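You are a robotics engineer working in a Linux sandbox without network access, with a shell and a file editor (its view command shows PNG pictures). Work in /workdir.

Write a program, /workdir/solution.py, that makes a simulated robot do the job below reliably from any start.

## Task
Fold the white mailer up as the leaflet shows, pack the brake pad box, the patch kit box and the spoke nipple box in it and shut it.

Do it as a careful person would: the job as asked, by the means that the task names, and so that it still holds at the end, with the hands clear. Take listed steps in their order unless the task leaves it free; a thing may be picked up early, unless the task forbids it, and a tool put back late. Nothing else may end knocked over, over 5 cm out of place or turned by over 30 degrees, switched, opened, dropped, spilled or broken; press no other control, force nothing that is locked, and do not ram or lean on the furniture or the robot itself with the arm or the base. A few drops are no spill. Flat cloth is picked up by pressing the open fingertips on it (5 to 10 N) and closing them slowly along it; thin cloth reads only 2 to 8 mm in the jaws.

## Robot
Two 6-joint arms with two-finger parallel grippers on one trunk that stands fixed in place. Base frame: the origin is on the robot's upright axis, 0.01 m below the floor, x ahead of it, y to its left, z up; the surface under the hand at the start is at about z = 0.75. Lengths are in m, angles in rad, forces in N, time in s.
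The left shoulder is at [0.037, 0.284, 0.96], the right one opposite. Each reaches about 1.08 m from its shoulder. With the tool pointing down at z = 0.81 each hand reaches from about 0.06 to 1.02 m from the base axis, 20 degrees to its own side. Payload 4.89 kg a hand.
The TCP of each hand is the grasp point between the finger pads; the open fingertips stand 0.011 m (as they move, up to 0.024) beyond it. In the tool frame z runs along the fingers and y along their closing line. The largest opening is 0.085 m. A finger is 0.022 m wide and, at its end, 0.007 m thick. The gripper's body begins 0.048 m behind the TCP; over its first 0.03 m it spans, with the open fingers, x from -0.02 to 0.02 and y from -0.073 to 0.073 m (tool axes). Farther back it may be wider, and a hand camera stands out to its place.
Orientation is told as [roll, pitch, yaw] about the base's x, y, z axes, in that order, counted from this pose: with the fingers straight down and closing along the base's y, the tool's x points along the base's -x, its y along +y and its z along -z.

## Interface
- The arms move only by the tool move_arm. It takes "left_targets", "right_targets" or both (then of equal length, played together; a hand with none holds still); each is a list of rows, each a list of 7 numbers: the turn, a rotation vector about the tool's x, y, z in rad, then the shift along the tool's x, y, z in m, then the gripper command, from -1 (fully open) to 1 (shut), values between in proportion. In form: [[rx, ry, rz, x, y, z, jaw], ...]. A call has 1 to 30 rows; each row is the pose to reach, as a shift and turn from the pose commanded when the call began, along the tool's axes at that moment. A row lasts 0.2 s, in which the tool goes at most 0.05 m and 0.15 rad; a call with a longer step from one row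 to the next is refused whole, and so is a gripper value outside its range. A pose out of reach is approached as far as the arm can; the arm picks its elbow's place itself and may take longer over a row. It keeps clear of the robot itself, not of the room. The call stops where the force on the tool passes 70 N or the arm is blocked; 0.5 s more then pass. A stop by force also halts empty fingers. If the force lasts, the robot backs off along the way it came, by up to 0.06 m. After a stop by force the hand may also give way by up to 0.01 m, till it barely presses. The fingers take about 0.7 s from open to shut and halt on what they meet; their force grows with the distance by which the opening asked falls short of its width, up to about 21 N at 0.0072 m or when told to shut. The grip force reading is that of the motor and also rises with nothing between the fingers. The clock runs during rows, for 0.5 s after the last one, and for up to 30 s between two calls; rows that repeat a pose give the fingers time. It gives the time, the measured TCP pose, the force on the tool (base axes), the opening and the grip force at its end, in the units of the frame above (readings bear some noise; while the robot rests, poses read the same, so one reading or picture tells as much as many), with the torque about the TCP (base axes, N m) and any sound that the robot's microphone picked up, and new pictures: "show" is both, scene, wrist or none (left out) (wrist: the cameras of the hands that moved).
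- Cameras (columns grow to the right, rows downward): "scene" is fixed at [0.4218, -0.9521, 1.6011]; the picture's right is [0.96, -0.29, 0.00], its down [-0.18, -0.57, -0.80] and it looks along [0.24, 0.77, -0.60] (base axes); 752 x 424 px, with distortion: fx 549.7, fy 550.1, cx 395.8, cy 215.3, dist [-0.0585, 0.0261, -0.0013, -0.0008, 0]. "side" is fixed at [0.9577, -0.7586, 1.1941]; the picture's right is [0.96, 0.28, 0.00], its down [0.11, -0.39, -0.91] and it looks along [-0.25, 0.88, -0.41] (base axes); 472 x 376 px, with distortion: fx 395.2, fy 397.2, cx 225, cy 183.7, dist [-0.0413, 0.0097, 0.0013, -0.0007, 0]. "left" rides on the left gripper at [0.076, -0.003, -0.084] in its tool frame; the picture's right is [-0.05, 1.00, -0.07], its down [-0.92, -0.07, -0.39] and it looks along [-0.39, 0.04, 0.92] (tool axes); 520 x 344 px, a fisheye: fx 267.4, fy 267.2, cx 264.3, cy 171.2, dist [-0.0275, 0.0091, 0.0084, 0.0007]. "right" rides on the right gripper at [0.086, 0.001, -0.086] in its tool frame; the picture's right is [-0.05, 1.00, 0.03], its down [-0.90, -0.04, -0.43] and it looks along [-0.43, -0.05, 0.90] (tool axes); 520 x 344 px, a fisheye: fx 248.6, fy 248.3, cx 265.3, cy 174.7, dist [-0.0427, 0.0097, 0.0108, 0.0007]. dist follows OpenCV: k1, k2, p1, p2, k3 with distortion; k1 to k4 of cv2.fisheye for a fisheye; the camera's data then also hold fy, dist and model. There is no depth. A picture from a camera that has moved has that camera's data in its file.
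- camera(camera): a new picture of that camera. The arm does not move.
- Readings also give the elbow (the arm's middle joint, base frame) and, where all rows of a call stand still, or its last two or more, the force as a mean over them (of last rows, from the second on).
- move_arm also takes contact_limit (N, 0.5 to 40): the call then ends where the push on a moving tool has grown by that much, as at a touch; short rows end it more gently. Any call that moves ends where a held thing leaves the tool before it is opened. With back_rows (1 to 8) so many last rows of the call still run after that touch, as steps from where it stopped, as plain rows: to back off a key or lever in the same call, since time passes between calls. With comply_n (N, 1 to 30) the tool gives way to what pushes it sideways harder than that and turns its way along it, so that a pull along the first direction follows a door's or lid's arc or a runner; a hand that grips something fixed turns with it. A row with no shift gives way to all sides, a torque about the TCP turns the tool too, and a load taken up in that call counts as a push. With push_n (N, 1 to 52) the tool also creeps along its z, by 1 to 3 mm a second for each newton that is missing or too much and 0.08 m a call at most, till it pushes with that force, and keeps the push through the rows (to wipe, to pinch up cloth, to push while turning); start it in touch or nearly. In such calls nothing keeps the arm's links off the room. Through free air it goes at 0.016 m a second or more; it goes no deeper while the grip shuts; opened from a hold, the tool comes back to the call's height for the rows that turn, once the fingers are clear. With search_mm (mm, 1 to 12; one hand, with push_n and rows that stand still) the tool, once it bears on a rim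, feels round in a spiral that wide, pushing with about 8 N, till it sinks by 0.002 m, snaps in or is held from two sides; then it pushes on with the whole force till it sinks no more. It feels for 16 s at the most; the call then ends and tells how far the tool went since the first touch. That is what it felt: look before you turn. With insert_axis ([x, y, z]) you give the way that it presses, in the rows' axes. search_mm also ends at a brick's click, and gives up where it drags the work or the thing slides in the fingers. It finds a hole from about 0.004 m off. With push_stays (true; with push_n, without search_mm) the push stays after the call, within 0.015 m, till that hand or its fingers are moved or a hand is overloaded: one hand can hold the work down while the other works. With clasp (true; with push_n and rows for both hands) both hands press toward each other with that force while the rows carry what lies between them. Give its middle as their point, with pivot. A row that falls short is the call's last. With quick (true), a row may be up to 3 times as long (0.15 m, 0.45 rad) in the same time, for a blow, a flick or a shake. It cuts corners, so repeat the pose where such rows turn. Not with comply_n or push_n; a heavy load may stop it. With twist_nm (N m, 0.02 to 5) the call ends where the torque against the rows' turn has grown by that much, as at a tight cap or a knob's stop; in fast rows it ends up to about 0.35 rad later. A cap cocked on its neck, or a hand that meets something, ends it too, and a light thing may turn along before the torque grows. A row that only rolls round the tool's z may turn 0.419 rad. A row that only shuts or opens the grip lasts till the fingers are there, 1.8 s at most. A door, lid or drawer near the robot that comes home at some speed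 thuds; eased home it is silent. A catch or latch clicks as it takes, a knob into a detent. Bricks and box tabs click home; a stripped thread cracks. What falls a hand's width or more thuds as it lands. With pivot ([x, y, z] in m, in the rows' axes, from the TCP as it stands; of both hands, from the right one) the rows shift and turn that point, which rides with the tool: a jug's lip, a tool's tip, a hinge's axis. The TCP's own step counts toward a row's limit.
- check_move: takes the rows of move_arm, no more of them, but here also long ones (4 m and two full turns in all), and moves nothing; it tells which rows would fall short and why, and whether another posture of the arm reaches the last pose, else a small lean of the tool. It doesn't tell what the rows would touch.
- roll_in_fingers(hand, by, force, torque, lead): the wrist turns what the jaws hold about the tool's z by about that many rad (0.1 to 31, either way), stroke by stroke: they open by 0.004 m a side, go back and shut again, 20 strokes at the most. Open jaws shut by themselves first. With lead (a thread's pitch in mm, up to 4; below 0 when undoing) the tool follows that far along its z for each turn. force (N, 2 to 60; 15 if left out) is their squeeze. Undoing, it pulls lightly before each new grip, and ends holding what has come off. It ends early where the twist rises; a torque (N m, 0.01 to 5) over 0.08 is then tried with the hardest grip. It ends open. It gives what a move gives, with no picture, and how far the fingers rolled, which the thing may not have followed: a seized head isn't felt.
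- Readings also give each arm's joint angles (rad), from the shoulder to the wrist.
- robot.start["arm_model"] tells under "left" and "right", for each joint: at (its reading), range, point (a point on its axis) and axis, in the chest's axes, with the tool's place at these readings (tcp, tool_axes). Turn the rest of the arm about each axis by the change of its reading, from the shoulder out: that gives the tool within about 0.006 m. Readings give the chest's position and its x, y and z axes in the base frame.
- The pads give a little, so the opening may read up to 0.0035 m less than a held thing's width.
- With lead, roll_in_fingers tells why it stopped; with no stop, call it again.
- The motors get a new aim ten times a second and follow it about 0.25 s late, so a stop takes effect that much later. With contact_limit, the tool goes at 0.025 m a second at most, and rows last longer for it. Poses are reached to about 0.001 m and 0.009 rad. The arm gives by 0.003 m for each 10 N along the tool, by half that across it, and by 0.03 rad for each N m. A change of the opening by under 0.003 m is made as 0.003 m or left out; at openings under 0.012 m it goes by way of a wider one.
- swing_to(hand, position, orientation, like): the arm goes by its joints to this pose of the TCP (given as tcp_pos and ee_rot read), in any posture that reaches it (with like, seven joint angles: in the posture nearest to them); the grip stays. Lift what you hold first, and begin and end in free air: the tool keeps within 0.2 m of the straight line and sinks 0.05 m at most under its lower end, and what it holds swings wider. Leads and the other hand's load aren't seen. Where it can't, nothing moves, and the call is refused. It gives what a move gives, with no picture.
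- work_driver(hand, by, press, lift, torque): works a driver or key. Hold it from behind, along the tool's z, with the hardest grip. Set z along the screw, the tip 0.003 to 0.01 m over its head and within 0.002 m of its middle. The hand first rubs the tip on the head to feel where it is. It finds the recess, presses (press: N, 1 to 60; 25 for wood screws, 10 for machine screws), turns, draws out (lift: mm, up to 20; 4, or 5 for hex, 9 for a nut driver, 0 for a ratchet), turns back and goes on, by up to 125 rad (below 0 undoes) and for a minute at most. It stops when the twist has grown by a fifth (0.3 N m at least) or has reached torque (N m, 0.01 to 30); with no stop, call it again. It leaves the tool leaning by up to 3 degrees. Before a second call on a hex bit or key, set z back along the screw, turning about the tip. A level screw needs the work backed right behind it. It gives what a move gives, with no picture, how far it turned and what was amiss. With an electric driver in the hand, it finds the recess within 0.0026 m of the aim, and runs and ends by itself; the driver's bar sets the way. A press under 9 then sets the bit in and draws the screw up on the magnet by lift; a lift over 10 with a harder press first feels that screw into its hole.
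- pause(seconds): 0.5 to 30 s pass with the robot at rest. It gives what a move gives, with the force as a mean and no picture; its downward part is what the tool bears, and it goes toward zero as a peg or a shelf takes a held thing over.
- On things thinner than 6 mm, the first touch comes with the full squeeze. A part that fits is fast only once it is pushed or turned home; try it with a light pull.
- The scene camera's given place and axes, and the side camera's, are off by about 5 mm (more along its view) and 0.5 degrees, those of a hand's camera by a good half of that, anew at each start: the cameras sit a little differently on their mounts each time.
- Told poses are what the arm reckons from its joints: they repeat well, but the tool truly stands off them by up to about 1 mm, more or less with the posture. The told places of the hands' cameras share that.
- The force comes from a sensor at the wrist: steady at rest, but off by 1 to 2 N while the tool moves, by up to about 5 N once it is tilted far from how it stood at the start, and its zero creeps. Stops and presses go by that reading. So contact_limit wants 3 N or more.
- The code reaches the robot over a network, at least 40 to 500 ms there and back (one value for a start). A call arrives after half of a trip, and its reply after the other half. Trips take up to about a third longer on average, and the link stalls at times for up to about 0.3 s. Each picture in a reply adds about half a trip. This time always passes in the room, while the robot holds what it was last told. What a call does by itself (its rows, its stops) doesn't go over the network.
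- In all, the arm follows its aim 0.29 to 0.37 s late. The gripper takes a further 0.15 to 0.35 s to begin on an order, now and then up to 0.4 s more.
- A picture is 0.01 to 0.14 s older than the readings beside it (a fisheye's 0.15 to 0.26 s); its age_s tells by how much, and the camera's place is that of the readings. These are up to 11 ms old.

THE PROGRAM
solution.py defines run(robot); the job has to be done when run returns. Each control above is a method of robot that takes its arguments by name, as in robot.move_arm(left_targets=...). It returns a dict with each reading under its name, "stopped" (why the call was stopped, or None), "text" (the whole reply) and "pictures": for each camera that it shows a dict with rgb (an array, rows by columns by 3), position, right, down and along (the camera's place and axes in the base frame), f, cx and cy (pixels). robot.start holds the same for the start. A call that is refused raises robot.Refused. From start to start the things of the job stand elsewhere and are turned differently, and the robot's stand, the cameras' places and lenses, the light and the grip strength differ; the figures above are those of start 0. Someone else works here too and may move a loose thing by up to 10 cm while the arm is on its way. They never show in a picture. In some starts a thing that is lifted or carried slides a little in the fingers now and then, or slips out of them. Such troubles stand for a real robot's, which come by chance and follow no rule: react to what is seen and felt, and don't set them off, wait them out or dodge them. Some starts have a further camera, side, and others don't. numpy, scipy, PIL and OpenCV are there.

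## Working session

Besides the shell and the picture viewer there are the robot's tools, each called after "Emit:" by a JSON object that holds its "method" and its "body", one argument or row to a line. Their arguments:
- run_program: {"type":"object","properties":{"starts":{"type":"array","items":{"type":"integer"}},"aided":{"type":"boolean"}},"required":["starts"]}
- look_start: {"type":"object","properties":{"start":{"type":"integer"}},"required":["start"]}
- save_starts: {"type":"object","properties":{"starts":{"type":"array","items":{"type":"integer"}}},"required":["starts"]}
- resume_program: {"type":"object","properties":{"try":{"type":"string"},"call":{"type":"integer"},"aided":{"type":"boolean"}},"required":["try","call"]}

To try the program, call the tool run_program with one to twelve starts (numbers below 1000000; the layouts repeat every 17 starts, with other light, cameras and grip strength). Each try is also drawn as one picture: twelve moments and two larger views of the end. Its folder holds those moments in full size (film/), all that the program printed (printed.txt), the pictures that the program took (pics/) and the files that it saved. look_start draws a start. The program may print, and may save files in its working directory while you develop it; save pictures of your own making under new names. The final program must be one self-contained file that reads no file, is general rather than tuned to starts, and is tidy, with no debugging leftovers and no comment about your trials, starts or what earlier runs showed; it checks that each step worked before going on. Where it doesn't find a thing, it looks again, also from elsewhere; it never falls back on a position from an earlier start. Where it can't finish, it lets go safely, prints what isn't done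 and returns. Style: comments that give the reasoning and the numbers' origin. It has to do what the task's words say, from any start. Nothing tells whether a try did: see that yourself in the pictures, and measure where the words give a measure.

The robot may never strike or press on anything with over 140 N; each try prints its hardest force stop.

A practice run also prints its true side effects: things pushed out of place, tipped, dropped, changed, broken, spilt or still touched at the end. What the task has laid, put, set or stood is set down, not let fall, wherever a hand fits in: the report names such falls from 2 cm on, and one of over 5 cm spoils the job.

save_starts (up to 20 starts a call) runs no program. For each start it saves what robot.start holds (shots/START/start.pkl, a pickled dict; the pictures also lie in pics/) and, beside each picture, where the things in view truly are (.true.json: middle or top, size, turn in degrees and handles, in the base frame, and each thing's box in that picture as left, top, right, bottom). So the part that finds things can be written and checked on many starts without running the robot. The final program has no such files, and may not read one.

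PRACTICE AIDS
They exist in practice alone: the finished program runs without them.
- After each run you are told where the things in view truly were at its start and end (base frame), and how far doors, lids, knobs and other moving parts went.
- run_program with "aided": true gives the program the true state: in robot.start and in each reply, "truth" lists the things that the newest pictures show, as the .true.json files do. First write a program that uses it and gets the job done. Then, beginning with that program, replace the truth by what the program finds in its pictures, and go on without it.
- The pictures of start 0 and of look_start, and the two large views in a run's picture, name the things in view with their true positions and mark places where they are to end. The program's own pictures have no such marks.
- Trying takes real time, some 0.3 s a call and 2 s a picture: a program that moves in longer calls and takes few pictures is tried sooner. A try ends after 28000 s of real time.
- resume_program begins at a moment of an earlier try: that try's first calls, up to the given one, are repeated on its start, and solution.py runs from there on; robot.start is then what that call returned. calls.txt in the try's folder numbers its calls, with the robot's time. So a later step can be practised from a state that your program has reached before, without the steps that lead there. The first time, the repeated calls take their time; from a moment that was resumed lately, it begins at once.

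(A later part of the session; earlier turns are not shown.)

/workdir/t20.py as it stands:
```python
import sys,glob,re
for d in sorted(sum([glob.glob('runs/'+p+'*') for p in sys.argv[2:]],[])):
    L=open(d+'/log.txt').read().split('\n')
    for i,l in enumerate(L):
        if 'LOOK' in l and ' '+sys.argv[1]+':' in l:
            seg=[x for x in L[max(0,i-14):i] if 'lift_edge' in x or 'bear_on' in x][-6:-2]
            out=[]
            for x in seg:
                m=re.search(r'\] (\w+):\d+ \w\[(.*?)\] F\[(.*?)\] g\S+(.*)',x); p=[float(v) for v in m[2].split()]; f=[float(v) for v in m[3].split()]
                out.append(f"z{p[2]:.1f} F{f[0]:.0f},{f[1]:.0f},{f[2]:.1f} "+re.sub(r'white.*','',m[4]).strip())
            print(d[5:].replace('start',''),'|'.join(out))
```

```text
truly, at the end (base frame, m): white mailer middle [0.527, 0.063, 0.742], turned -91.0 degrees; brake pad box middle [0.529, 0.114, 0.752], turned -1.0 degrees; white mailer inside top [0.531, 0.063, 0.744], turned -91.0 degrees; patch kit box middle [0.529, 0.008, 0.752], turned 179.0 degrees; spoke nipple box middle [0.531, 0.062, 0.752], turned 179.0 degrees; white mailer right wall top middle [0.524, -0.028, 0.807], turned to 93.7 degrees (shut 90.0, open 0.0); white mailer left wall top middle [0.529, 0.153, 0.807], turned to 93.7 degrees (shut 90.0, open 0.0); white mailer left front ear middle [0.497, 0.154, 0.774], turned to 89.5 degrees (shut 90.0, open 0.0); white mailer right front ear middle [0.493, -0.027, 0.774], turned to 89.5 degrees (shut 90.0, open 0.0); white mailer right outer wall middle [0.524, -0.031, 0.775], turned to 89.6 degrees (shut 90.0, open 0.0); white mailer left outer wall middle [0.529, 0.156, 0.775], turned to 89.6 degrees (shut 90.0, open 0.0); white mailer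 right lid wing middle [0.526, -0.02, 0.781], turned to 89.1 degrees (shut 90.0, open 0.0); white mailer left lid wing middle [0.53, 0.145, 0.781], turned to 89.1 degrees (shut 90.0, open 0.0); white mailer right inner wall middle [0.524, -0.024, 0.775], turned to 85.6 degrees (shut 90.0, open 0.0); white mailer left inner wall middle [0.529, 0.149, 0.775], turned to 85.6 degrees (shut 90.0, open 0.0); white mailer right back ear middle [0.555, -0.028, 0.773], turned to 89.5 degrees (shut 90.0, open 0.0)
truly, parts that move: white mailer tuck flap turns from 90 (shut) to 0 (open) degrees: -0 at the start, -0.4 to 119 on the way, 88.1 at the end; white mailer left lid wing turns from 90 (shut) to 0 (open) degrees: 0 at the start, -1.9 to 164.4 on the way, 89.1 at the end; white mailer lid turns from 90 (shut) to 0 (open) degrees: -0 at the start, -58.3 to 91.5 on the way, 91.5 at the end; white mailer left back ear turns from 90 (shut) to 0 (open) degrees: 0 at the start, -31.7 to 155.7 on the way, 89.5 at the end; white mailer back wall turns from 90 (shut) to 0 (open) degrees: -0 at the start, -0 to 92.4 on the way, 90.9 at the end; white mailer right inner wall turns from 90 (shut) to 0 (open) degrees: 0 at the start, 0 to 100 on the way, 85.6 at the end; white mailer right lid wing turns from 90 (shut) to 0 (open) degrees: 0 at the start, 0 to 164.5 on the way, 89.1 at the end; white mailer right wall top turns from 90 (shut) to 0 (open) degrees: 0 at the start, -0.7 to 99.1 on the way, 93.7 at the end
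The mailer is folded, packed and shut.

start 909846: the program ran to its end; ended at 904 s after 380 calls; force stops 0; side effects: none; picture: runs/069_start909846/film.png
truly, at the start (base frame, m): white mailer middle [0.734, 0.071, 0.74], turned -107.0 degrees; brake pad box middle [0.689, 0.393, 0.747], turned -142.0 degrees; white mailer inside top [0.738, 0.069, 0.742], turned -107.0 degrees; patch kit box middle [0.754, -0.304, 0.747], turned -79.0 degrees; spoke nipple box middle [0.828, -0.284, 0.747], turned -69.0 degrees; white mailer left front ear middle [0.684, 0.206, 0.74], turned to -0.0 degrees (shut 90.0, open 0.0); white mailer front wall middle [0.649, 0.096, 0.74], turned to 0.0 degrees (shut 90.0, open 0.0); white mailer left outer wall middle [0.771, 0.191, 0.74], turned to -0.0 degrees (shut 90.0, open 0.0); white mailer left wall top middle [0.781, 0.226, 0.74], turned to 0.0 degrees (shut 90.0, open 0.0); white mailer left inner wall middle [0.791, 0.259, 0.74], turned to 0.0 degrees (shut 90.0, open 0.0); white mailer right front ear middle [0.617, -0.014, 0.74], turned to -0.0 degrees (shut 90.0, open 0.0); white mailer right inner wall middle [0.677, -0.118, 0.74], turned to 0.0 degrees (shut 90.0, open 0.0); white mailer left back ear middle [0.852, 0.155, 0.74], turned to 0.0 degrees (shut 90.0, open 0.0); white mailer right wall top middle [0.687, -0.084, 0.74], turned to 0.0 degrees (shut 90.0, open 0.0); white mailer right outer wall middle [0.698, -0.05, 0.74], turned to -0.0 degrees (shut 90.0, open 0.0); white mailer back wall middle [0.82, 0.045, 0.74], turned to -0.0 degrees (shut 90.0, open 0.0)
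truly, at the end (base frame, m): white mailer middle [0.744, -0.005, 0.74], turned -91.0 degrees; brake pad box middle [0.746, 0.048, 0.75], turned 179.0 degrees; white mailer inside top [0.748, -0.005, 0.742], turned -91.0 degrees; patch kit box middle [0.746, -0.057, 0.75], turned 178.0 degrees; spoke nipple box middle [0.745, -0.004, 0.75], turned 179.0 degrees; white mailer right wall top middle [0.742, -0.095, 0.805], turned to 91.2 degrees (shut 90.0, open 0.0); white mailer left wall top middle [0.745, 0.086, 0.806], turned to 87.4 degrees (shut 90.0, open 0.0); white mailer right front ear middle [0.71, -0.094, 0.772], turned to 89.5 degrees (shut 90.0, open 0.0); white mailer right outer wall middle [0.742, -0.098, 0.773], turned to 89.6 degrees (shut 90.0, open 0.0); white mailer left front ear middle [0.714, 0.086, 0.772], turned to 89.5 degrees (shut 90.0, open 0.0); white mailer left outer wall middle [0.745, 0.089, 0.773], turned to 89.6 degrees (shut 90.0, open 0.0); white mailer right lid wing middle [0.743, -0.086, 0.779], turned to 90.5 degrees (shut 90.0, open 0.0); white mailer right inner wall middle [0.742, -0.091, 0.773], turned to 88.1 degrees (shut 90.0, open 0.0); white mailer left lid wing middle [0.746, 0.078, 0.779], turned to 89.1 degrees (shut 90.0, open 0.0); white mailer left inner wall middle [0.745, 0.082, 0.774], turned to 91.9 degrees (shut 90.0, open 0.0); white mailer right back ear middle [0.773, -0.095, 0.771], turned to 89.5 degrees (shut 90.0, open 0.0)
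truly, parts that move: white mailer left front ear turns from 90 (shut) to 0 (open) degrees: -0 at the start, -15.9 to 159.8 on the way, 89.5 at the end; white mailer front wall turns from 90 (shut) to 0 (open) degrees: 0 at the start, 0 to 143.6 on the way, 89.3 at the end; white mailer left outer wall turns from 90 (shut) to 0 (open) degrees: -0 at the start, -0.9 to 90.2 on the way, 89.6 at the end; white mailer left wall top turns from 90 (shut) to 0 (open) degrees: 0 at the start, -0.6 to 93.9 on the way, 87.4 at the end; white mailer left inner wall turns from 90 (shut) to 0 (open) degrees: 0 at the start, 0 to 105.7 on the way, 91.9 at the end; white mailer right front ear turns from 90 (shut) to 0 (open) degrees: -0 at the start, -15.9 to 161.3 on the way, 89.5 at the end; white mailer right inner wall turns from 90 (shut) to 0 (open) degrees: 0 at the start, 0 to 109.3 on the way, 88.1 at the end; white mailer left back ear turns from 90 (shut) to 0 (open) degrees: 0 at the start, -26.4 to 155 on the way, 89.5 at the end
The mailer is folded, packed and shut.

start 202954: the program ran to its end; ended at 917 s after 416 calls; force stops 0; side effects: patch box broken; picture: runs/069_start202954/film.png
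truly, at the start (base frame, m): white mailer middle [0.704, 0.06, 0.744], turned -99.0 degrees; brake pad box middle [0.871, 0.329, 0.751], turned -3.0 degrees; white mailer inside top [0.708, 0.059, 0.745], turned -99.0 degrees; patch kit box middle [0.562, -0.2, 0.75], turned -128.0 degrees; spoke nipple box middle [0.661, -0.278, 0.751], turned -135.0 degrees; white mailer left front ear middle [0.634, 0.187, 0.744], turned to -0.0 degrees (shut 90.0, open 0.0); white mailer left inner wall middle [0.733, 0.255, 0.744], turned to 0.0 degrees (shut 90.0, open 0.0); white mailer left wall top middle [0.728, 0.22, 0.744], turned to 0.0 degrees (shut 90.0, open 0.0); white mailer left outer wall middle [0.723, 0.185, 0.744], turned to -0.0 degrees (shut 90.0, open 0.0); white mailer right inner wall middle [0.675, -0.135, 0.744], turned to 0.0 degrees (shut 90.0, open 0.0); white mailer front wall middle [0.616, 0.073, 0.744], turned to 0.0 degrees (shut 90.0, open 0.0); white mailer right wall top middle [0.68, -0.1, 0.744], turned to 0.0 degrees (shut 90.0, open 0.0); white mailer left back ear middle [0.808, 0.161, 0.744], turned to 0.0 degrees (shut 90.0, open 0.0); white mailer right front ear middle [0.6, -0.041, 0.744], turned to -0.0 degrees (shut 90.0, open 0.0); white mailer right outer wall middle [0.685, -0.065, 0.744], turned to -0.0 degrees (shut 90.0, open 0.0); white mailer right back ear middle [0.774, -0.067, 0.744], turned to 0.0 degrees (shut 90.0, open 0.0)
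truly, at the end (base frame, m): white mailer middle [0.706, 0.021, 0.744], turned -90.0 degrees; brake pad box middle [0.71, 0.073, 0.754], turned 0.0 degrees; white mailer inside top [0.71, 0.021, 0.745], turned -90.0 degrees; patch kit box middle [0.711, -0.029, 0.753], turned 179.0 degrees; spoke nipple box middle [0.71, 0.021, 0.754], turned 179.0 degrees; white mailer left wall top middle [0.707, 0.111, 0.809], turned to 89.3 degrees (shut 90.0, open 0.0); white mailer right wall top middle [0.706, -0.069, 0.809], turned to 89.3 degrees (shut 90.0, open 0.0); white mailer left front ear middle [0.675, 0.111, 0.775], turned to 89.5 degrees (shut 90.0, open 0.0); white mailer left outer wall middle [0.707, 0.114, 0.777], turned to 89.6 degrees (shut 90.0, open 0.0); white mailer right front ear middle [0.674, -0.069, 0.775], turned to 89.5 degrees (shut 90.0, open 0.0); white mailer right outer wall middle [0.706, -0.073, 0.777], turned to 89.6 degrees (shut 90.0, open 0.0); white mailer left lid wing middle [0.708, 0.103, 0.783], turned to 89.1 degrees (shut 90.0, open 0.0); white mailer right lid wing middle [0.707, -0.062, 0.783], turned to 89.1 degrees (shut 90.0, open 0.0); white mailer left inner wall middle [0.707, 0.107, 0.777], turned to 90.1 degrees (shut 90.0, open 0.0); white mailer right inner wall middle [0.706, -0.066, 0.777], turned to 90.1 degrees (shut 90.0, open 0.0); white mailer left back ear middle [0.738, 0.111, 0.775], turned to 89.5 degrees (shut 90.0, open 0.0)
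truly, parts that move: white mailer left front ear turns from 90 (shut) to 0 (open) degrees: -0 at the start, -26.3 to 162.2 on the way, 89.5 at the end; white mailer left inner wall turns from 90 (shut) to 0 (open) degrees: 0 at the start, 0 to 109.6 on the way, 90.1 at the end; white mailer left wall top turns from 90 (shut) to 0 (open) degrees: 0 at the start, 0 to 99 on the way, 89.3 at the end; white mailer left outer wall turns from 90 (shut) to 0 (open) degrees: -0 at the start, -0 to 90.4 on the way, 89.6 at the end; white mailer right inner wall turns from 90 (shut) to 0 (open) degrees: 0 at the start, 0 to 108.4 on the way, 90.1 at the end; white mailer front wall turns from 90 (shut) to 0 (open) degrees: 0 at the start, 0 to 147.4 on the way, 89.2 at the end; white mailer right wall top turns from 90 (shut) to 0 (open) degrees: 0 at the start, -0.7 to 99.2 on the way, 89.3 at the end; white mailer left back ear turns from 90 (shut) to 0 (open) degrees: 0 at the start, -30.9 to 157.2 on the way, 89.5 at the end
The mailer is folded, packed and shut.

start 91285: the program ran to its end; ended at 820 s after 366 calls; force stops 0; side effects: none; picture: runs/069_start91285/film.png
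truly, at the start (base frame, m): white mailer middle [0.605, -0.047, 0.75], turned -55.0 degrees; brake pad box middle [0.591, 0.289, 0.756], turned -69.0 degrees; white mailer inside top [0.608, -0.045, 0.752], turned -55.0 degrees; patch kit box middle [0.621, -0.3, 0.757], turned -94.0 degrees; spoke nipple box middle [0.767, -0.333, 0.757], turned -90.0 degrees; white mailer right front ear middle [0.598, -0.192, 0.75], turned to -0.0 degrees (shut 90.0, open 0.0); white mailer left wall top middle [0.512, 0.086, 0.75], turned to 0.0 degrees (shut 90.0, open 0.0); white mailer left inner wall middle [0.492, 0.115, 0.75], turned to 0.0 degrees (shut 90.0, open 0.0); white mailer left outer wall middle [0.533, 0.056, 0.75], turned to -0.0 degrees (shut 90.0, open 0.0); white mailer left back ear middle [0.611, 0.097, 0.75], turned to 0.0 degrees (shut 90.0, open 0.0); white mailer right inner wall middle [0.717, -0.209, 0.75], turned to 0.0 degrees (shut 90.0, open 0.0); white mailer right wall top middle [0.697, -0.18, 0.75], turned to 0.0 degrees (shut 90.0, open 0.0); white mailer left front ear middle [0.467, -0.003, 0.75], turned to -0.0 degrees (shut 90.0, open 0.0); white mailer left lid wing middle [0.689, 0.141, 0.75], turned to 0.0 degrees (shut 90.0, open 0.0); white mailer right outer wall middle [0.676, -0.151, 0.75], turned to -0.0 degrees (shut 90.0, open 0.0); white mailer back wall middle [0.678, 0.004, 0.75], turned to -0.0 degrees (shut 90.0, open 0.0)
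truly, at the end (base frame, m): white mailer middle [0.61, -0.005, 0.75], turned -90.0 degrees; brake pad box middle [0.612, 0.047, 0.759], turned 1.0 degrees; white mailer inside top [0.614, -0.005, 0.752], turned -90.0 degrees; patch kit box middle [0.615, -0.058, 0.76], turned -180.0 degrees; spoke nipple box middle [0.614, -0.004, 0.76], turned -179.0 degrees; white mailer left wall top middle [0.61, 0.085, 0.815], turned to 91.4 degrees (shut 90.0, open 0.0); white mailer right wall top middle [0.611, -0.095, 0.815], turned to 91.7 degrees (shut 90.0, open 0.0); white mailer right front ear middle [0.579, -0.095, 0.782], turned to 89.5 degrees (shut 90.0, open 0.0); white mailer left front ear middle [0.578, 0.085, 0.782], turned to 89.5 degrees (shut 90.0, open 0.0); white mailer right outer wall middle [0.611, -0.098, 0.783], turned to 89.6 degrees (shut 90.0, open 0.0); white mailer left outer wall middle [0.61, 0.089, 0.783], turned to 89.6 degrees (shut 90.0, open 0.0); white mailer right lid wing middle [0.612, -0.087, 0.789], turned to 89.1 degrees (shut 90.0, open 0.0); white mailer left lid wing middle [0.611, 0.077, 0.789], turned to 89.1 degrees (shut 90.0, open 0.0); white mailer right inner wall middle [0.611, -0.091, 0.783], turned to 87.6 degrees (shut 90.0, open 0.0); white mailer left inner wall middle [0.61, 0.081, 0.783], turned to 88.0 degrees (shut 90.0, open 0.0); white mailer left back ear middle [0.641, 0.085, 0.781], turned to 89.5 degrees (shut 90.0, open 0.0)
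truly, parts that move: white mailer right front ear turns from 90 (shut) to 0 (open) degrees: -0 at the start, -19 to 160.8 on the way, 89.5 at the end; white mailer left wall top turns from 90 (shut) to 0 (open) degrees: 0 at the start, 0 to 99.2 on the way, 91.4 at the end; white mailer left inner wall turns from 90 (shut) to 0 (open) degrees: 0 at the start, 0 to 108.2 on the way, 88 at the end; white mailer left outer wall turns from 90 (shut) to 0 (open) degrees: -0 at the start, -0 to 90.4 on the way, 89.6 at the end; white mailer left back ear turns from 90 (shut) to 0 (open) degrees: 0 at the start, -34.3 to 156.9 on the way, 89.5 at the end; white mailer right inner wall turns from 90 (shut) to 0 (open) degrees: 0 at the start, 0 to 100.5 on the way, 87.6 at the end; white mailer right wall top turns from 90 (shut) to 0 (open) degrees: 0 at the start, -0.7 to 99.2 on the way, 91.7 at the end; white mailer left front ear turns from 90 (shut) to 0 (open) degrees: -0 at the start, -19 to 161.4 on the way, 89.5 at the end
The mailer is folded, packed and shut.

start 691173: the program ran to its end; ended at 822 s after 380 calls; force stops 0; side effects: none; picture: runs/069_start691173/film.png
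truly, at the start (base frame, m): white mailer middle [0.434, -0.068, 0.742], turned -108.0 degrees; brake pad box middle [0.454, 0.364, 0.748], turned -168.0 degrees; white mailer inside top [0.438, -0.069, 0.743], turned -108.0 degrees; patch kit box middle [0.438, -0.323, 0.748], turned -99.0 degrees; spoke nipple box middle [0.579, -0.305, 0.749], turned -84.0 degrees; white mailer right lid wing middle [0.568, -0.224, 0.742], turned to 0.0 degrees (shut 90.0, open 0.0); white mailer left inner wall middle [0.496, 0.119, 0.742], turned to 0.0 degrees (shut 90.0, open 0.0); orange t-shirt middle [0.682, -0.563, 0.77], its own corners (two of the hem, then the upper outer ends) [[0.605, -0.542, 0.742], [0.671, -0.592, 0.745], [0.67, -0.649, 0.741], [0.628, -0.474, 0.741]], the middle of its top edge [0.781, -0.589, 0.749], 18% lying open; white mailer left wall top middle [0.485, 0.086, 0.742], turned to 0.0 degrees (shut 90.0, open 0.0); white mailer right back ear middle [0.481, -0.204, 0.742], turned to 0.0 degrees (shut 90.0, open 0.0); white mailer left outer wall middle [0.474, 0.052, 0.742], turned to -0.0 degrees (shut 90.0, open 0.0); white mailer left back ear middle [0.553, 0.014, 0.742], turned to 0.0 degrees (shut 90.0, open 0.0); white mailer left front ear middle [0.387, 0.069, 0.742], turned to -0.0 degrees (shut 90.0, open 0.0); white mailer right inner wall middle [0.371, -0.254, 0.742], turned to 0.0 degrees (shut 90.0, open 0.0); white mailer right wall top middle [0.383, -0.221, 0.742], turned to 0.0 degrees (shut 90.0, open 0.0); white mailer tuck flap middle [0.681, -0.15, 0.742], turned to -0.0 degrees (shut 90.0, open 0.0)
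truly, at the end (base frame, m): white mailer middle [0.52, 0.013, 0.742], turned -89.0 degrees; brake pad box middle [0.521, 0.063, 0.751], turned -179.0 degrees; white mailer inside top [0.524, 0.013, 0.743], turned -89.0 degrees; patch kit box middle [0.525, -0.037, 0.751], turned -179.0 degrees; spoke nipple box middle [0.523, 0.013, 0.752], turned -179.0 degrees; white mailer left wall top middle [0.518, 0.103, 0.807], turned to 93.6 degrees (shut 90.0, open 0.0); white mailer right wall top middle [0.521, -0.078, 0.807], turned to 93.4 degrees (shut 90.0, open 0.0); white mailer right front ear middle [0.489, -0.078, 0.773], turned to 89.5 degrees (shut 90.0, open 0.0); white mailer left front ear middle [0.487, 0.102, 0.773], turned to 89.5 degrees (shut 90.0, open 0.0); white mailer left outer wall middle [0.518, 0.106, 0.775], turned to 89.6 degrees (shut 90.0, open 0.0); white mailer right outer wall middle [0.521, -0.081, 0.775], turned to 89.6 degrees (shut 90.0, open 0.0); white mailer left lid wing middle [0.52, 0.095, 0.781], turned to 89.1 degrees (shut 90.0, open 0.0); white mailer right lid wing middle [0.522, -0.069, 0.781], turned to 90.8 degrees (shut 90.0, open 0.0); white mailer left inner wall middle [0.518, 0.099, 0.774], turned to 85.7 degrees (shut 90.0, open 0.0); white mailer right inner wall middle [0.521, -0.074, 0.774], turned to 86.0 degrees (shut 90.0, open 0.0); white mailer left back ear middle [0.549, 0.103, 0.773], turned to 89.5 degrees (shut 90.0, open 0.0)
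truly, parts that move: white mailer right lid wing turns from 90 (shut) to 0 (open) degrees: 0 at the start, -0.6 to 164.1 on the way, 90.8 at the end; white mailer left inner wall turns from 90 (shut) to 0 (open) degrees: 0 at the start, 0 to 109.6 on the way, 85.7 at the end; white mailer left wall top turns from 90 (shut) to 0 (open) degrees: 0 at the start, -0.7 to 98.8 on the way, 93.6 at the end; white mailer right back ear turns from 90 (shut) to 0 (open) degrees: 0 at the start, -34.8 to 158.4 on the way, 89.5 at the end; white mailer left outer wall turns from 90 (shut) to 0 (open) degrees: -0 at the start, -0.2 to 90.4 on the way, 89.6 at the end; white mailer left back ear turns from 90 (shut) to 0 (open) degrees: 0 at the start, -34.8 to 157.7 on the way, 89.5 at the end; white mailer left front ear turns from 90 (shut) to 0 (open) degrees: -0 at the start, -27.1 to 160.9 on the way, 89.5 at the end; white mailer right inner wall turns from 90 (shut) to 0 (open) degrees: 0 at the start, 0 to 109.2 on the way, 86 at the end
The mailer is folded, packed and shut.

start 400941: the program ran to its end; ended at 943 s after 369 calls; force stops 0; side effects: pad box broken; picture: runs/069_start400941/film.png
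truly, at the start (base frame, m): white mailer middle [0.432, 0.057, 0.732], turned -105.0 degrees; brake pad box middle [0.389, 0.396, 0.739], turned -99.0 degrees; white mailer inside top [0.436, 0.056, 0.733], turned -105.0 degrees; patch kit box middle [0.492, -0.264, 0.738], turned -90.0 degrees; spoke nipple box middle [0.619, -0.265, 0.739], turned -56.0 degrees; white mailer left inner wall middle [0.483, 0.248, 0.732], turned to 0.0 degrees (shut 90.0, open 0.0); white mailer left wall top middle [0.474, 0.214, 0.732], turned to 0.0 degrees (shut 90.0, open 0.0); white mailer left back ear middle [0.546, 0.146, 0.732], turned to 0.0 degrees (shut 90.0, open 0.0); white mailer left outer wall middle [0.465, 0.179, 0.732], turned to -0.0 degrees (shut 90.0, open 0.0); white mailer left lid wing middle [0.63, 0.115, 0.732], turned to 0.0 degrees (shut 90.0, open 0.0); white mailer left front ear middle [0.377, 0.191, 0.732], turned to -0.0 degrees (shut 90.0, open 0.0); white mailer back wall middle [0.519, 0.034, 0.732], turned to -0.0 degrees (shut 90.0, open 0.0); white mailer right lid wing middle [0.576, -0.09, 0.732], turned to 0.0 degrees (shut 90.0, open 0.0); mailer leaflet middle [0.867, 0.135, 0.863], turned -101.0 degrees; white mailer lid middle [0.603, 0.012, 0.732], turned to -0.0 degrees (shut 90.0, open 0.0); white mailer front wall middle [0.347, 0.08, 0.732], turned to 0.0 degrees (shut 90.0, open 0.0)
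truly, at the end (base frame, m): white mailer middle [0.516, 0.035, 0.732], turned -90.0 degrees; brake pad box middle [0.39, 0.395, 0.739], turned -100.0 degrees; white mailer inside top [0.52, 0.035, 0.733], turned -90.0 degrees; patch kit box middle [0.492, -0.264, 0.738], turned -90.0 degrees; spoke nipple box middle [0.619, -0.265, 0.739], turned -56.0 degrees; white mailer right lid wing middle [0.579, -0.071, 0.851], turned to 0.0 degrees (shut 90.0, open 0.0); white mailer left lid wing middle [0.579, 0.141, 0.852], turned to 0.9 degrees (shut 90.0, open 0.0); white mailer left wall top middle [0.516, 0.125, 0.797], turned to 92.0 degrees (shut 90.0, open 0.0); white mailer right wall top middle [0.516, -0.055, 0.797], turned to 93.3 degrees (shut 90.0, open 0.0); white mailer tuck flap middle [0.588, 0.035, 0.935], turned to 0.0 degrees (shut 90.0, open 0.0); white mailer left outer wall middle [0.516, 0.129, 0.764], turned to 89.6 degrees (shut 90.0, open 0.0); white mailer right outer wall middle [0.516, -0.058, 0.764], turned to 89.6 degrees (shut 90.0, open 0.0); white mailer left front ear middle [0.484, 0.125, 0.763], turned to 89.5 degrees (shut 90.0, open 0.0); white mailer right front ear middle [0.484, -0.055, 0.763], turned to 89.5 degrees (shut 90.0, open 0.0); white mailer left inner wall middle [0.516, 0.121, 0.765], turned to 87.4 degrees (shut 90.0, open 0.0); white mailer right inner wall middle [0.516, -0.051, 0.764], turned to 86.1 degrees (shut 90.0, open 0.0)
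truly, parts that move: white mailer left inner wall turns from 90 (shut) to 0 (open) degrees: 0 at the start, 0 to 109.7 on the way, 87.4 at the end; white mailer left wall top turns from 90 (shut) to 0 (open) degrees: 0 at the start, 0 to 98.7 on the way, 92 at the end; white mailer left back ear turns from 90 (shut) to 0 (open) degrees: 0 at the start, -27.8 to 156.1 on the way, 89.5 at the end; white mailer left outer wall turns from 90 (shut) to 0 (open) degrees: -0 at the start, -0 to 90.2 on the way, 89.6 at the end; white mailer left lid wing turns from 90 (shut) to 0 (open) degrees: 0 at the start, -0.3 to 12.6 on the way, 0.9 at the end; white mailer left front ear turns from 90 (shut) to 0 (open) degrees: -0 at the start, -21.8 to 160.8 on the way, 89.5 at the end; white mailer back wall turns from 90 (shut) to 0 (open) degrees: -0 at the start, -0 to 92.4 on the way, 89.4 at the end; white mailer right lid wing turns from 90 (shut) to 0 (open) degrees: 0 at the start, 0 to 0 on the way, 0 at the end
Stopped, because packing the brake pad box didn't work. Not done: packing it, shutting it

start 382480: the program ran to its end; ended at 826 s after 366 calls; force stops 0; side effects: none; picture: runs/069_start382480/film.png
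truly, at the start (base frame, m): white mailer middle [0.733, -0.02, 0.749], turned -94.0 degrees; brake pad box middle [0.799, 0.28, 0.757], turned 174.0 degrees; white mailer inside top [0.737, -0.02, 0.751], turned -94.0 degrees; patch kit box middle [0.801, -0.29, 0.756], turned -120.0 degrees; spoke nipple box middle [0.881, -0.245, 0.755], turned -109.0 degrees; white mailer right front ear middle [0.637, -0.128, 0.749], turned to -0.0 degrees (shut 90.0, open 0.0); white mailer left front ear middle [0.654, 0.101, 0.749], turned to -0.0 degrees (shut 90.0, open 0.0); white mailer right inner wall middle [0.719, -0.217, 0.749], turned to 0.0 degrees (shut 90.0, open 0.0); white mailer right wall top middle [0.721, -0.182, 0.749], turned to 0.0 degrees (shut 90.0, open 0.0); white mailer left inner wall middle [0.748, 0.176, 0.749], turned to 0.0 degrees (shut 90.0, open 0.0); white mailer left wall top middle [0.745, 0.141, 0.749], turned to 0.0 degrees (shut 90.0, open 0.0); white mailer left outer wall middle [0.742, 0.105, 0.749], turned to -0.0 degrees (shut 90.0, open 0.0); white mailer right outer wall middle [0.724, -0.146, 0.749], turned to -0.0 degrees (shut 90.0, open 0.0); white mailer front wall middle [0.645, -0.014, 0.749], turned to 0.0 degrees (shut 90.0, open 0.0); white mailer left back ear middle [0.829, 0.088, 0.749], turned to 0.0 degrees (shut 90.0, open 0.0); white mailer right back ear middle [0.812, -0.141, 0.749], turned to 0.0 degrees (shut 90.0, open 0.0)
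truly, at the end (base frame, m): white mailer middle [0.742, 0.006, 0.749], turned -92.0 degrees; brake pad box middle [0.746, 0.056, 0.76], turned 179.0 degrees; white mailer inside top [0.746, 0.006, 0.751], turned -92.0 degrees; patch kit box middle [0.745, -0.043, 0.759], turned 178.0 degrees; spoke nipple box middle [0.745, 0.007, 0.758], turned 179.0 degrees; white mailer right wall top middle [0.74, -0.084, 0.815], turned to 90.3 degrees (shut 90.0, open 0.0); white mailer left wall top middle [0.745, 0.097, 0.815], turned to 87.0 degrees (shut 90.0, open 0.0); white mailer left front ear middle [0.713, 0.097, 0.781], turned to 89.5 degrees (shut 90.0, open 0.0); white mailer right front ear middle [0.708, -0.083, 0.781], turned to 89.5 degrees (shut 90.0, open 0.0); white mailer right outer wall middle [0.74, -0.087, 0.782], turned to 89.6 degrees (shut 90.0, open 0.0); white mailer right lid wing middle [0.742, -0.076, 0.788], turned to 89.1 degrees (shut 90.0, open 0.0); white mailer left outer wall middle [0.745, 0.1, 0.782], turned to 89.6 degrees (shut 90.0, open 0.0); white mailer left lid wing middle [0.746, 0.089, 0.788], turned to 89.1 degrees (shut 90.0, open 0.0); white mailer right inner wall middle [0.74, -0.08, 0.782], turned to 89.0 degrees (shut 90.0, open 0.0); white mailer left inner wall middle [0.745, 0.093, 0.783], turned to 92.4 degrees (shut 90.0, open 0.0); white mailer right back ear middle [0.771, -0.085, 0.78], turned to 89.5 degrees (shut 90.0, open 0.0)
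truly, parts that move: white mailer right front ear turns from 90 (shut) to 0 (open) degrees: -0 at the start, -15.8 to 162.9 on the way, 89.5 at the end; white mailer left front ear turns from 90 (shut) to 0 (open) degrees: -0 at the start, -15.8 to 161.1 on the way, 89.5 at the end; white mailer right inner wall turns from 90 (shut) to 0 (open) degrees: 0 at the start, 0 to 109.3 on the way, 89 at the end; white mailer right wall top turns from 90 (shut) to 0 (open) degrees: 0 at the start, 0 to 98.8 on the way, 90.3 at the end; white mailer left inner wall turns from 90 (shut) to 0 (open) degrees: 0 at the start, 0 to 109.9 on the way, 92.4 at the end; white mailer left wall top turns from 90 (shut) to 0 (open) degrees: 0 at the start, -0.7 to 93.2 on the way, 87 at the end; white mailer left outer wall turns from 90 (shut) to 0 (open) degrees: -0 at the start, -0.4 to 90.4 on the way, 89.6 at the end; white mailer right outer wall turns from 90 (shut) to 0 (open) degrees: -0 at the start, -0 to 90.4 on the way, 89.6 at the end
The mailer is folded, packed and shut.
```

```bash
cd /workdir
cat sm.py; python3 sm.py 069 | cut -c1-250; python3 t20.py lift_back 069 | cut -c1-200
```

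```text
import sys,glob,re,collections
NORM={'lift_back':1,'lift_front':1,'overbend_back':1,'overbend_front':1,'fold_ear':4,'lift':2,'push':1,'roll':2,'bend_flap':1,'bend_wing':2,'shut_lid':1,'inspect':3}
for d in sorted(glob.glob('runs/'+sys.argv[1]+'*'),key=lambda d:int(d.split('start')[1])):
    L=open(d+'/log.txt').read().split('\n'); c=collections.Counter(m[1] for l in L if (m:=re.match(r'  LOOK \d+ (\w+):',l)))
    print(d[5:],{k:c[k] for k in NORM if c[k]>NORM[k]},'shove' if any('shove' in l for l in L) else '')
    for l in L:
        if re.search('VISIONFAIL|VISIONOFF|crack|thud|NOTSEEN',l) or 'STOP' in l and 'left the tool' not in l: print('    ',re.sub(' +',' ',l).replace('the force on the tool ','')[:170])
069_start20 {} 
      SPOT 81 spoke [ 75.9 -375.3 65.1 52.1 37.1] ERR[12.8 -7.3 -0.4 -0.9 -0.9] VISIONOFF
069_start27 {} 
069_start31 {} 
069_start58557 {} 
069_start91285 {} 
      SPOT 82 spoke [ -21.1 -333. 55.3 52.3 40.4] ERR[11.2 -0. -0.2 -0.7 1.4] VISIONOFF
069_start123770 {} 
069_start202954 {} 
     [264|598] squeeze:1254 r[-145. -220.6 4.5] F[-0.1 -0.1 -0.4] g43.2/0 crack 
      SPOT 279 patch [-145. -220.8 52.3 73.8 36.4] ERR[ 0. -0.9 0.5 -1.2 -8.6] VISIONOFF
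      SPOT 283 patch [-145. -220.7 52.3 73.5 36.3] ERR[-0. -0.8 0.5 -1.5 -8.7] VISIONOFF
      SPOT 286 patch [-145.5 -220.5 52.3 73.5 36.2] ERR[-0.5 -0.6 0.5 -1.5 -8.8] VISIONOFF
      SPOT 309 patch [ 3.9 -49.6 -0.3 73.5 36.2] ERR[-0.1 -0.4 -0.1 -1.5 -8.8] VISIONOFF
069_start382480 {} 
      SPOT 77 patch [ 74.7 -264.6 62.7 63.3 39.2] ERR[-0.3 5.4 -0.5 -2.7 -0.8] VISIONOFF
069_start400941 {} 
     [234|635] squeeze:1254 l[-126.7 358.8 4.8] F[-0.8 -0. -0.5] g39.6/0 crack 
      SPOT 284 brake [-124.9 359.6 80.1 83.5 35.5] ERR[ 1.5 -0.8 -0.1 -0.5 -6.5] VISIONOFF
      SPOT 296 brake [-124.8 359.5 80.2 83.6 35.4] ERR[ 1.6 -0.8 0.1 -0.4 -6.6] VISIONOFF
      SPOT 308 brake [-125. 359.5 80.3 83.6 35.4] ERR[ 1.5 -0.8 0.1 -0.4 -6.6] VISIONOFF
      SPOT 320 brake [-124.8 359.3 80.4 83.5 35.2] ERR[ 1.6 -1. 0.2 -0.5 -6.8] VISIONOFF
      SPOT 332 brake [-124.8 359.5 80.2 83.5 35.3] ERR[ 1.6 -0.9 0. -0.5 -6.7] VISIONOFF
      SPOT 344 brake [-125. 359.5 80.2 83.4 35.4] ERR[ 1.4 -0.8 -0. -0.6 -6.6] VISIONOFF
      SPOT 356 brake [-124.8 359.5 80.1 83.6 35.4] ERR[ 1.6 -0.8 -0. -0.4 -6.6] VISIONOFF
069_start691173 {} 
      SPOT 81 spoke [ 221.3 -175.9 -65.1 52.2 37.6] ERR[13. 0.7 0.9 -0.8 -0.4] VISIONOFF
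      SPOT 216 brake [-23.1 308.5 13.1 86.7 42.5] ERR[-11.5 15.7 0.7 1.7 -0.5] VISIONOFF
069_start779321 {'shut_lid': 5} 
     [360|827] close_lid:1471 l[ -9.6 4.9 147.3] F[-3.1 8.2 14.5] g80.5/16 Lid=20 T=77 white=[-13 1 2]11/0 brake=[-24 51 12]12/0 patch=[ 1 -53 12]11/0 spoke=[-12 2 12]12/0 STO
     [377|874] close_lid:1471 l[-14.8 3.2 146.7] F[-3.7 7.5 13.8] g79.9/15 T=74 white=[-15 -1 2]10/0 brake=[-40 47 12]11/0 patch=[-24 -55 12]11/0 spoke=[-39 -6 12]10/0 STOP st
     [378|875] close_lid:1472 l[ -8. -0.6 148.9] F[-3. 8. 15.4] g80.5/18 Lid=20 lW=79 white=[-11 -6 2]10/0 brake=[-37 43 12]10/0 patch=[-19 -60 12]10/0 spoke=[-35 -12 11]10/0 
069_start909846 {} 
      SPOT 216 brake [ 11.5 345.5 37.2 74.5 42.1] ERR[-11. 0.5 -0.4 -11.5 -0.9] VISIONOFF
069_123770 z4.9 F1,0,2.3 |z4.7 F6,0,2.7 |z4.8 F7,3,2.8 |z7.0 F7,4,0.3 
069_20 z4.2 F-1,-1,1.3 |z4.1 F2,0,1.0 |z4.1 F10,1,-0.8 |z6.7 F11,2,-0.6 
069_202954 z3.3 F1,0,2.2 |z3.4 F1,1,2.7 |z3.6 F12,2,-0.2 |z5.3 F13,-0,-0.5 
069_27 z4.1 F-0,1,2.7 |z3.8 F4,2,3.5 |z3.9 F8,4,3.3 |z5.7 F9,4,-0.6 
069_31 z3.3 F-0,0,2.3 |z3.4 F2,-2,3.5 |z3.3 F10,-1,1.6 |z5.2 F12,-0,-0.2 
069_382480 z2.4 F0,0,1.2 |z2.3 F2,0,3.0 |z2.3 F6,-3,2.2 |z5.0 F7,-3,-0.3 
069_400941 z2.2 F-1,-0,2.5 |z2.0 F2,0,3.0 |z1.9 F9,1,1.2 |z3.3 F9,3,-0.4 
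069_58557 z3.3 F1,0,2.2 |z3.3 F3,-2,2.8 |z3.2 F10,-2,1.1 |z4.4 F8,-1,0.5 
069_691173 z3.5 F1,0,1.5 |z3.7 F4,-1,1.5 |z3.7 F7,-1,0.7 |z5.3 F8,-2,0.0 
069_779321 z3.1 F0,-0,2.4 |z3.3 F5,-2,1.3 |z3.3 F8,-3,0.6 |z4.7 F8,-2,0.0 
069_909846 z2.3 F1,0,3.1 |z2.3 F2,-2,4.2 |z2.2 F10,-2,2.7 |z3.6 F8,-1,-0.1 
069_91285 z2.8 F1,0,2.1 |z2.8 F4,1,1.2 |z2.7 F7,1,1.2 |z4.5 F10,2,0.1 
```

```bash
cd /workdir && grep -n -E "SPOT|squeeze|pick|crack" runs/069_start400941/log.txt | sed 's/  */ /g' | cut -c1-170 | head -60
```

```text
66: SPOT 79 brake [-136.8 313.7 -83.3 84.3 41.8] ERR[ 0.5 -1. -0.1 0.3 -0.2]
67: SPOT 79 patch NONE true [ 141.1 -292.6 -74.2]
68: SPOT 79 spoke NONE true [ 263.6 -259. -40.2]
71: SPOT 83 patch [ 140.3 -292.2 -74. 73.8 43.7] ERR[-0.7 0.6 0.2 -0.2 -1.3]
72: SPOT 83 spoke [ 263.3 -258.5 -39.8 59.1 42.3] ERR[-0.1 0.5 0.4 0.1 -0.7]
196:[211|579] pick:1268 l[-127.2 360. 100.3] F[-0.6 -0.1 0. ] g55.4/0 
197: SPOT 212 brake [-127.8 360. 81. 84. 42.2] ERR[-0.3 -1.3 -0.2 -0. 0.2]
198:[214|583] pick:1268 l[-128.2 360.2 33.4] F[-0.5 -0.5 1.5] g55.4/0 
199: SPOT 215 brake [-127.6 359.4 80.7 84.4 42. ] ERR[-0.2 -1.9 -0.5 0.4 -0. ]
200:[217|587] pick:1271 l[-126.9 358.8 5.4] F[-0.5 -0.2 0.2] g55.4/0 
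201:[218|589] squeeze:1254 l[-127.2 358.5 5.3] F[-0.7 -0.9 -0.6] g44.9/0 
202:[219|592] squeeze:1254 l[-127.1 358.4 5. ] F[ 0.2 -0.2 -0.1] g43.6/0 
203:[220|595] squeeze:1254 l[-127.1 358.5 5.1] F[ 0.2 0.2 -0.4] g43.6/0 
204:[221|598] squeeze:1254 l[-127.1 358.5 5.1] F[-0.2 0.6 -0.3] g43.6/0 
205:[222|601] squeeze:1254 l[-127. 358.5 5.1] F[-0.1 -0.3 0. ] g43.6/0 
206:[223|603] squeeze:1254 l[-127. 358.5 5.1] F[-0.1 0.2 0.1] g42.9/0 
207:[224|606] squeeze:1254 l[-127. 358.6 5.1] F[-0.1 -0.3 0.8] g42.9/0 
208:[225|609] squeeze:1254 l[-127. 358.6 5.1] F[ 0.1 -0.2 0.3] g42.9/0 
209:[226|612] squeeze:1254 l[-127. 358.6 5.1] F[ 0.1 -0.3 -0.4] g42.9/0 
210:[227|615] squeeze:1254 l[-126.9 358.6 4.8] F[-0. 0.2 -0.7] g41.9/1 
211:[228|618] squeeze:1254 l[-126.9 358.6 4.9] F[ 0.1 0.1 -0.3] g41.9/0 
212:[229|621] squeeze:1254 l[-126.9 358.6 4.9] F[-0.4 0.2 -0.6] g41.9/0 
213:[230|624] squeeze:1254 l[-126.8 358.7 4.8] F[-0.7 -0.1 -0.4] g41.6/1 
214:[231|626] squeeze:1254 l[-126.7 358.7 4.7] F[-1.2 -0.4 -0.4] g41.6/2 
215:[232|629] squeeze:1254 l[-126.7 358.7 4.6] F[-0.5 -0.3 -0.7] g41.6/2 
216:[233|632] squeeze:1254 l[-126.7 358.7 4.7] F[-0.8 -0.2 -0.7] g41.6/2 
217:[234|635] squeeze:1254 l[-126.7 358.8 4.8] F[-0.8 -0. -0.5] g39.6/0 crack 
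218:[235|638] squeeze:1254 l[-126.7 358.7 4.7] F[-1.2 -0.2 -0.5] g39.9/0 
219:[236|641] squeeze:1254 l[-126.7 358.7 4.7] F[-0.7 -0.2 -0.6] g39.9/0 
220:[237|644] squeeze:1254 l[-126.7 358.7 4.7] F[-0.9 -0.1 -0.8] g39.9/0 
221:[238|646] squeeze:1254 l[-126.7 358.7 4.5] F[-0.7 0.1 -0.6] g38.9/0 
222:[239|649] squeeze:1254 l[-126.7 358.7 4.5] F[-0.8 -0.2 -0.5] g38.9/0 
223:[240|652] squeeze:1254 l[-126.7 358.7 4.5] F[-0.9 -0.2 -0.7] g38.9/0 
224:[241|655] squeeze:1254 l[-126.7 358.8 4.6] F[-0.6 -0.2 -0.5] g38.9/0 
227: SPOT 244 brake [-126.2 359.7 80.4 84.2 38. ] ERR[ 0.2 -0.6 0.3 0.2 -4. ]
228:[247|664] pick:1268 l[-126.1 360. 100.2] F[ 0. -0.1 -0.1] g52.1/0 
229: SPOT 248 brake [-126.1 359.7 80.6 83.9 37.8] ERR[ 0.3 -0.6 0.4 -0.1 -4.2]
230:[250|668] pick:1268 l[-126.5 359.3 33.5] F[-1.2 -0.2 0.6] g52.1/0 
231: SPOT 251 brake [-126.6 359.7 80.6 84.1 37.8] ERR[-0.1 -0.6 0.4 0.1 -4.2]
232:[253|672] pick:1271 l[-126.1 359.4 5.9] F[-0.8 0.1 0.6] g52.1/0 
233:[254|674] squeeze:1254 l[-126. 359.3 5.7] F[-0.7 0.2 -0.5] g39.9/0 
234:[255|677] squeeze:1254 l[-126. 359.3 5.7] F[-0.4 0.2 0.4] g39.9/0 
235:[256|680] squeeze:1254 l[-126. 359.3 5.7] F[-0.4 -0.9 -0.3] g39.9/0 
236:[257|682] squeeze:1254 l[-126. 359.3 5.7] F[-0.6 -0.4 -0.1] g38.9/0 
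237:[258|685] squeeze:1254 l[-126. 359.3 5.7] F[ 0.3 -0.2 0.2] g38.9/0 
238:[259|688] squeeze:1254 l[-126.1 359.3 5.7] F[0.2 0.3 0.5] g38.9/0 
239:[260|691] squeeze:1254 l[-126.2 359.3 5.7] F[-0.2 -0.3 0.3] g38.9/0 
240:[261|694] squeeze:1254 l[-126.1 359.3 5.7] F[ 0.1 -0.6 0.5] g38.9/0 
241:[262|697] squeeze:1254 l[-126.2 359.3 5.6] F[-0. 0.1 -0.3] g38.0/0 
242:[263|700] squeeze:1254 l[-126.2 359.3 5.7] F[-0.4 0.1 -0.3] g38.0/0 
243:[264|703] squeeze:1254 l[-126.2 359.4 5.7] F[-0.4 -0.3 0. ] g38.0/0 
244:[265|706] squeeze:1254 l[-126.2 359.4 5.7] F[-0.8 -0.7 -0.4] g38.0/0 
245:[266|709] squeeze:1254 l[-126.3 359.4 4.6] F[-1.2 -0.6 -0.3] g37.6/2 
246:[267|712] squeeze:1254 l[-126.3 359.4 4.7] F[-1.1 -0.3 -0.2] g37.6/1 
247:[268|714] squeeze:1254 l[-126.3 359.4 4.7] F[-1. -0.1 0.3] g37.3/1 
248:[269|717] squeeze:1254 l[-126.3 359.4 4.8] F[-1.3 -0.1 0. ] g37.3/2 
249:[270|720] squeeze:1254 l[-126.3 359.5 4.6] F[-1. -0.6 0.3] g35.6/0 
250:[271|723] squeeze:1254 l[-126.3 359.5 4.7] F[-0.9 -0.6 0.5] g35.6/0 
251:[272|726] squeeze:1254 l[-126.2 359.5 4.7] F[-0.2 -0. 0.2] g35.6/0 
252:[273|729] squeeze:1254 l[-126.2 359.5 4.7] F[-0.1 -0.7 0.4] g35.6/0 
```

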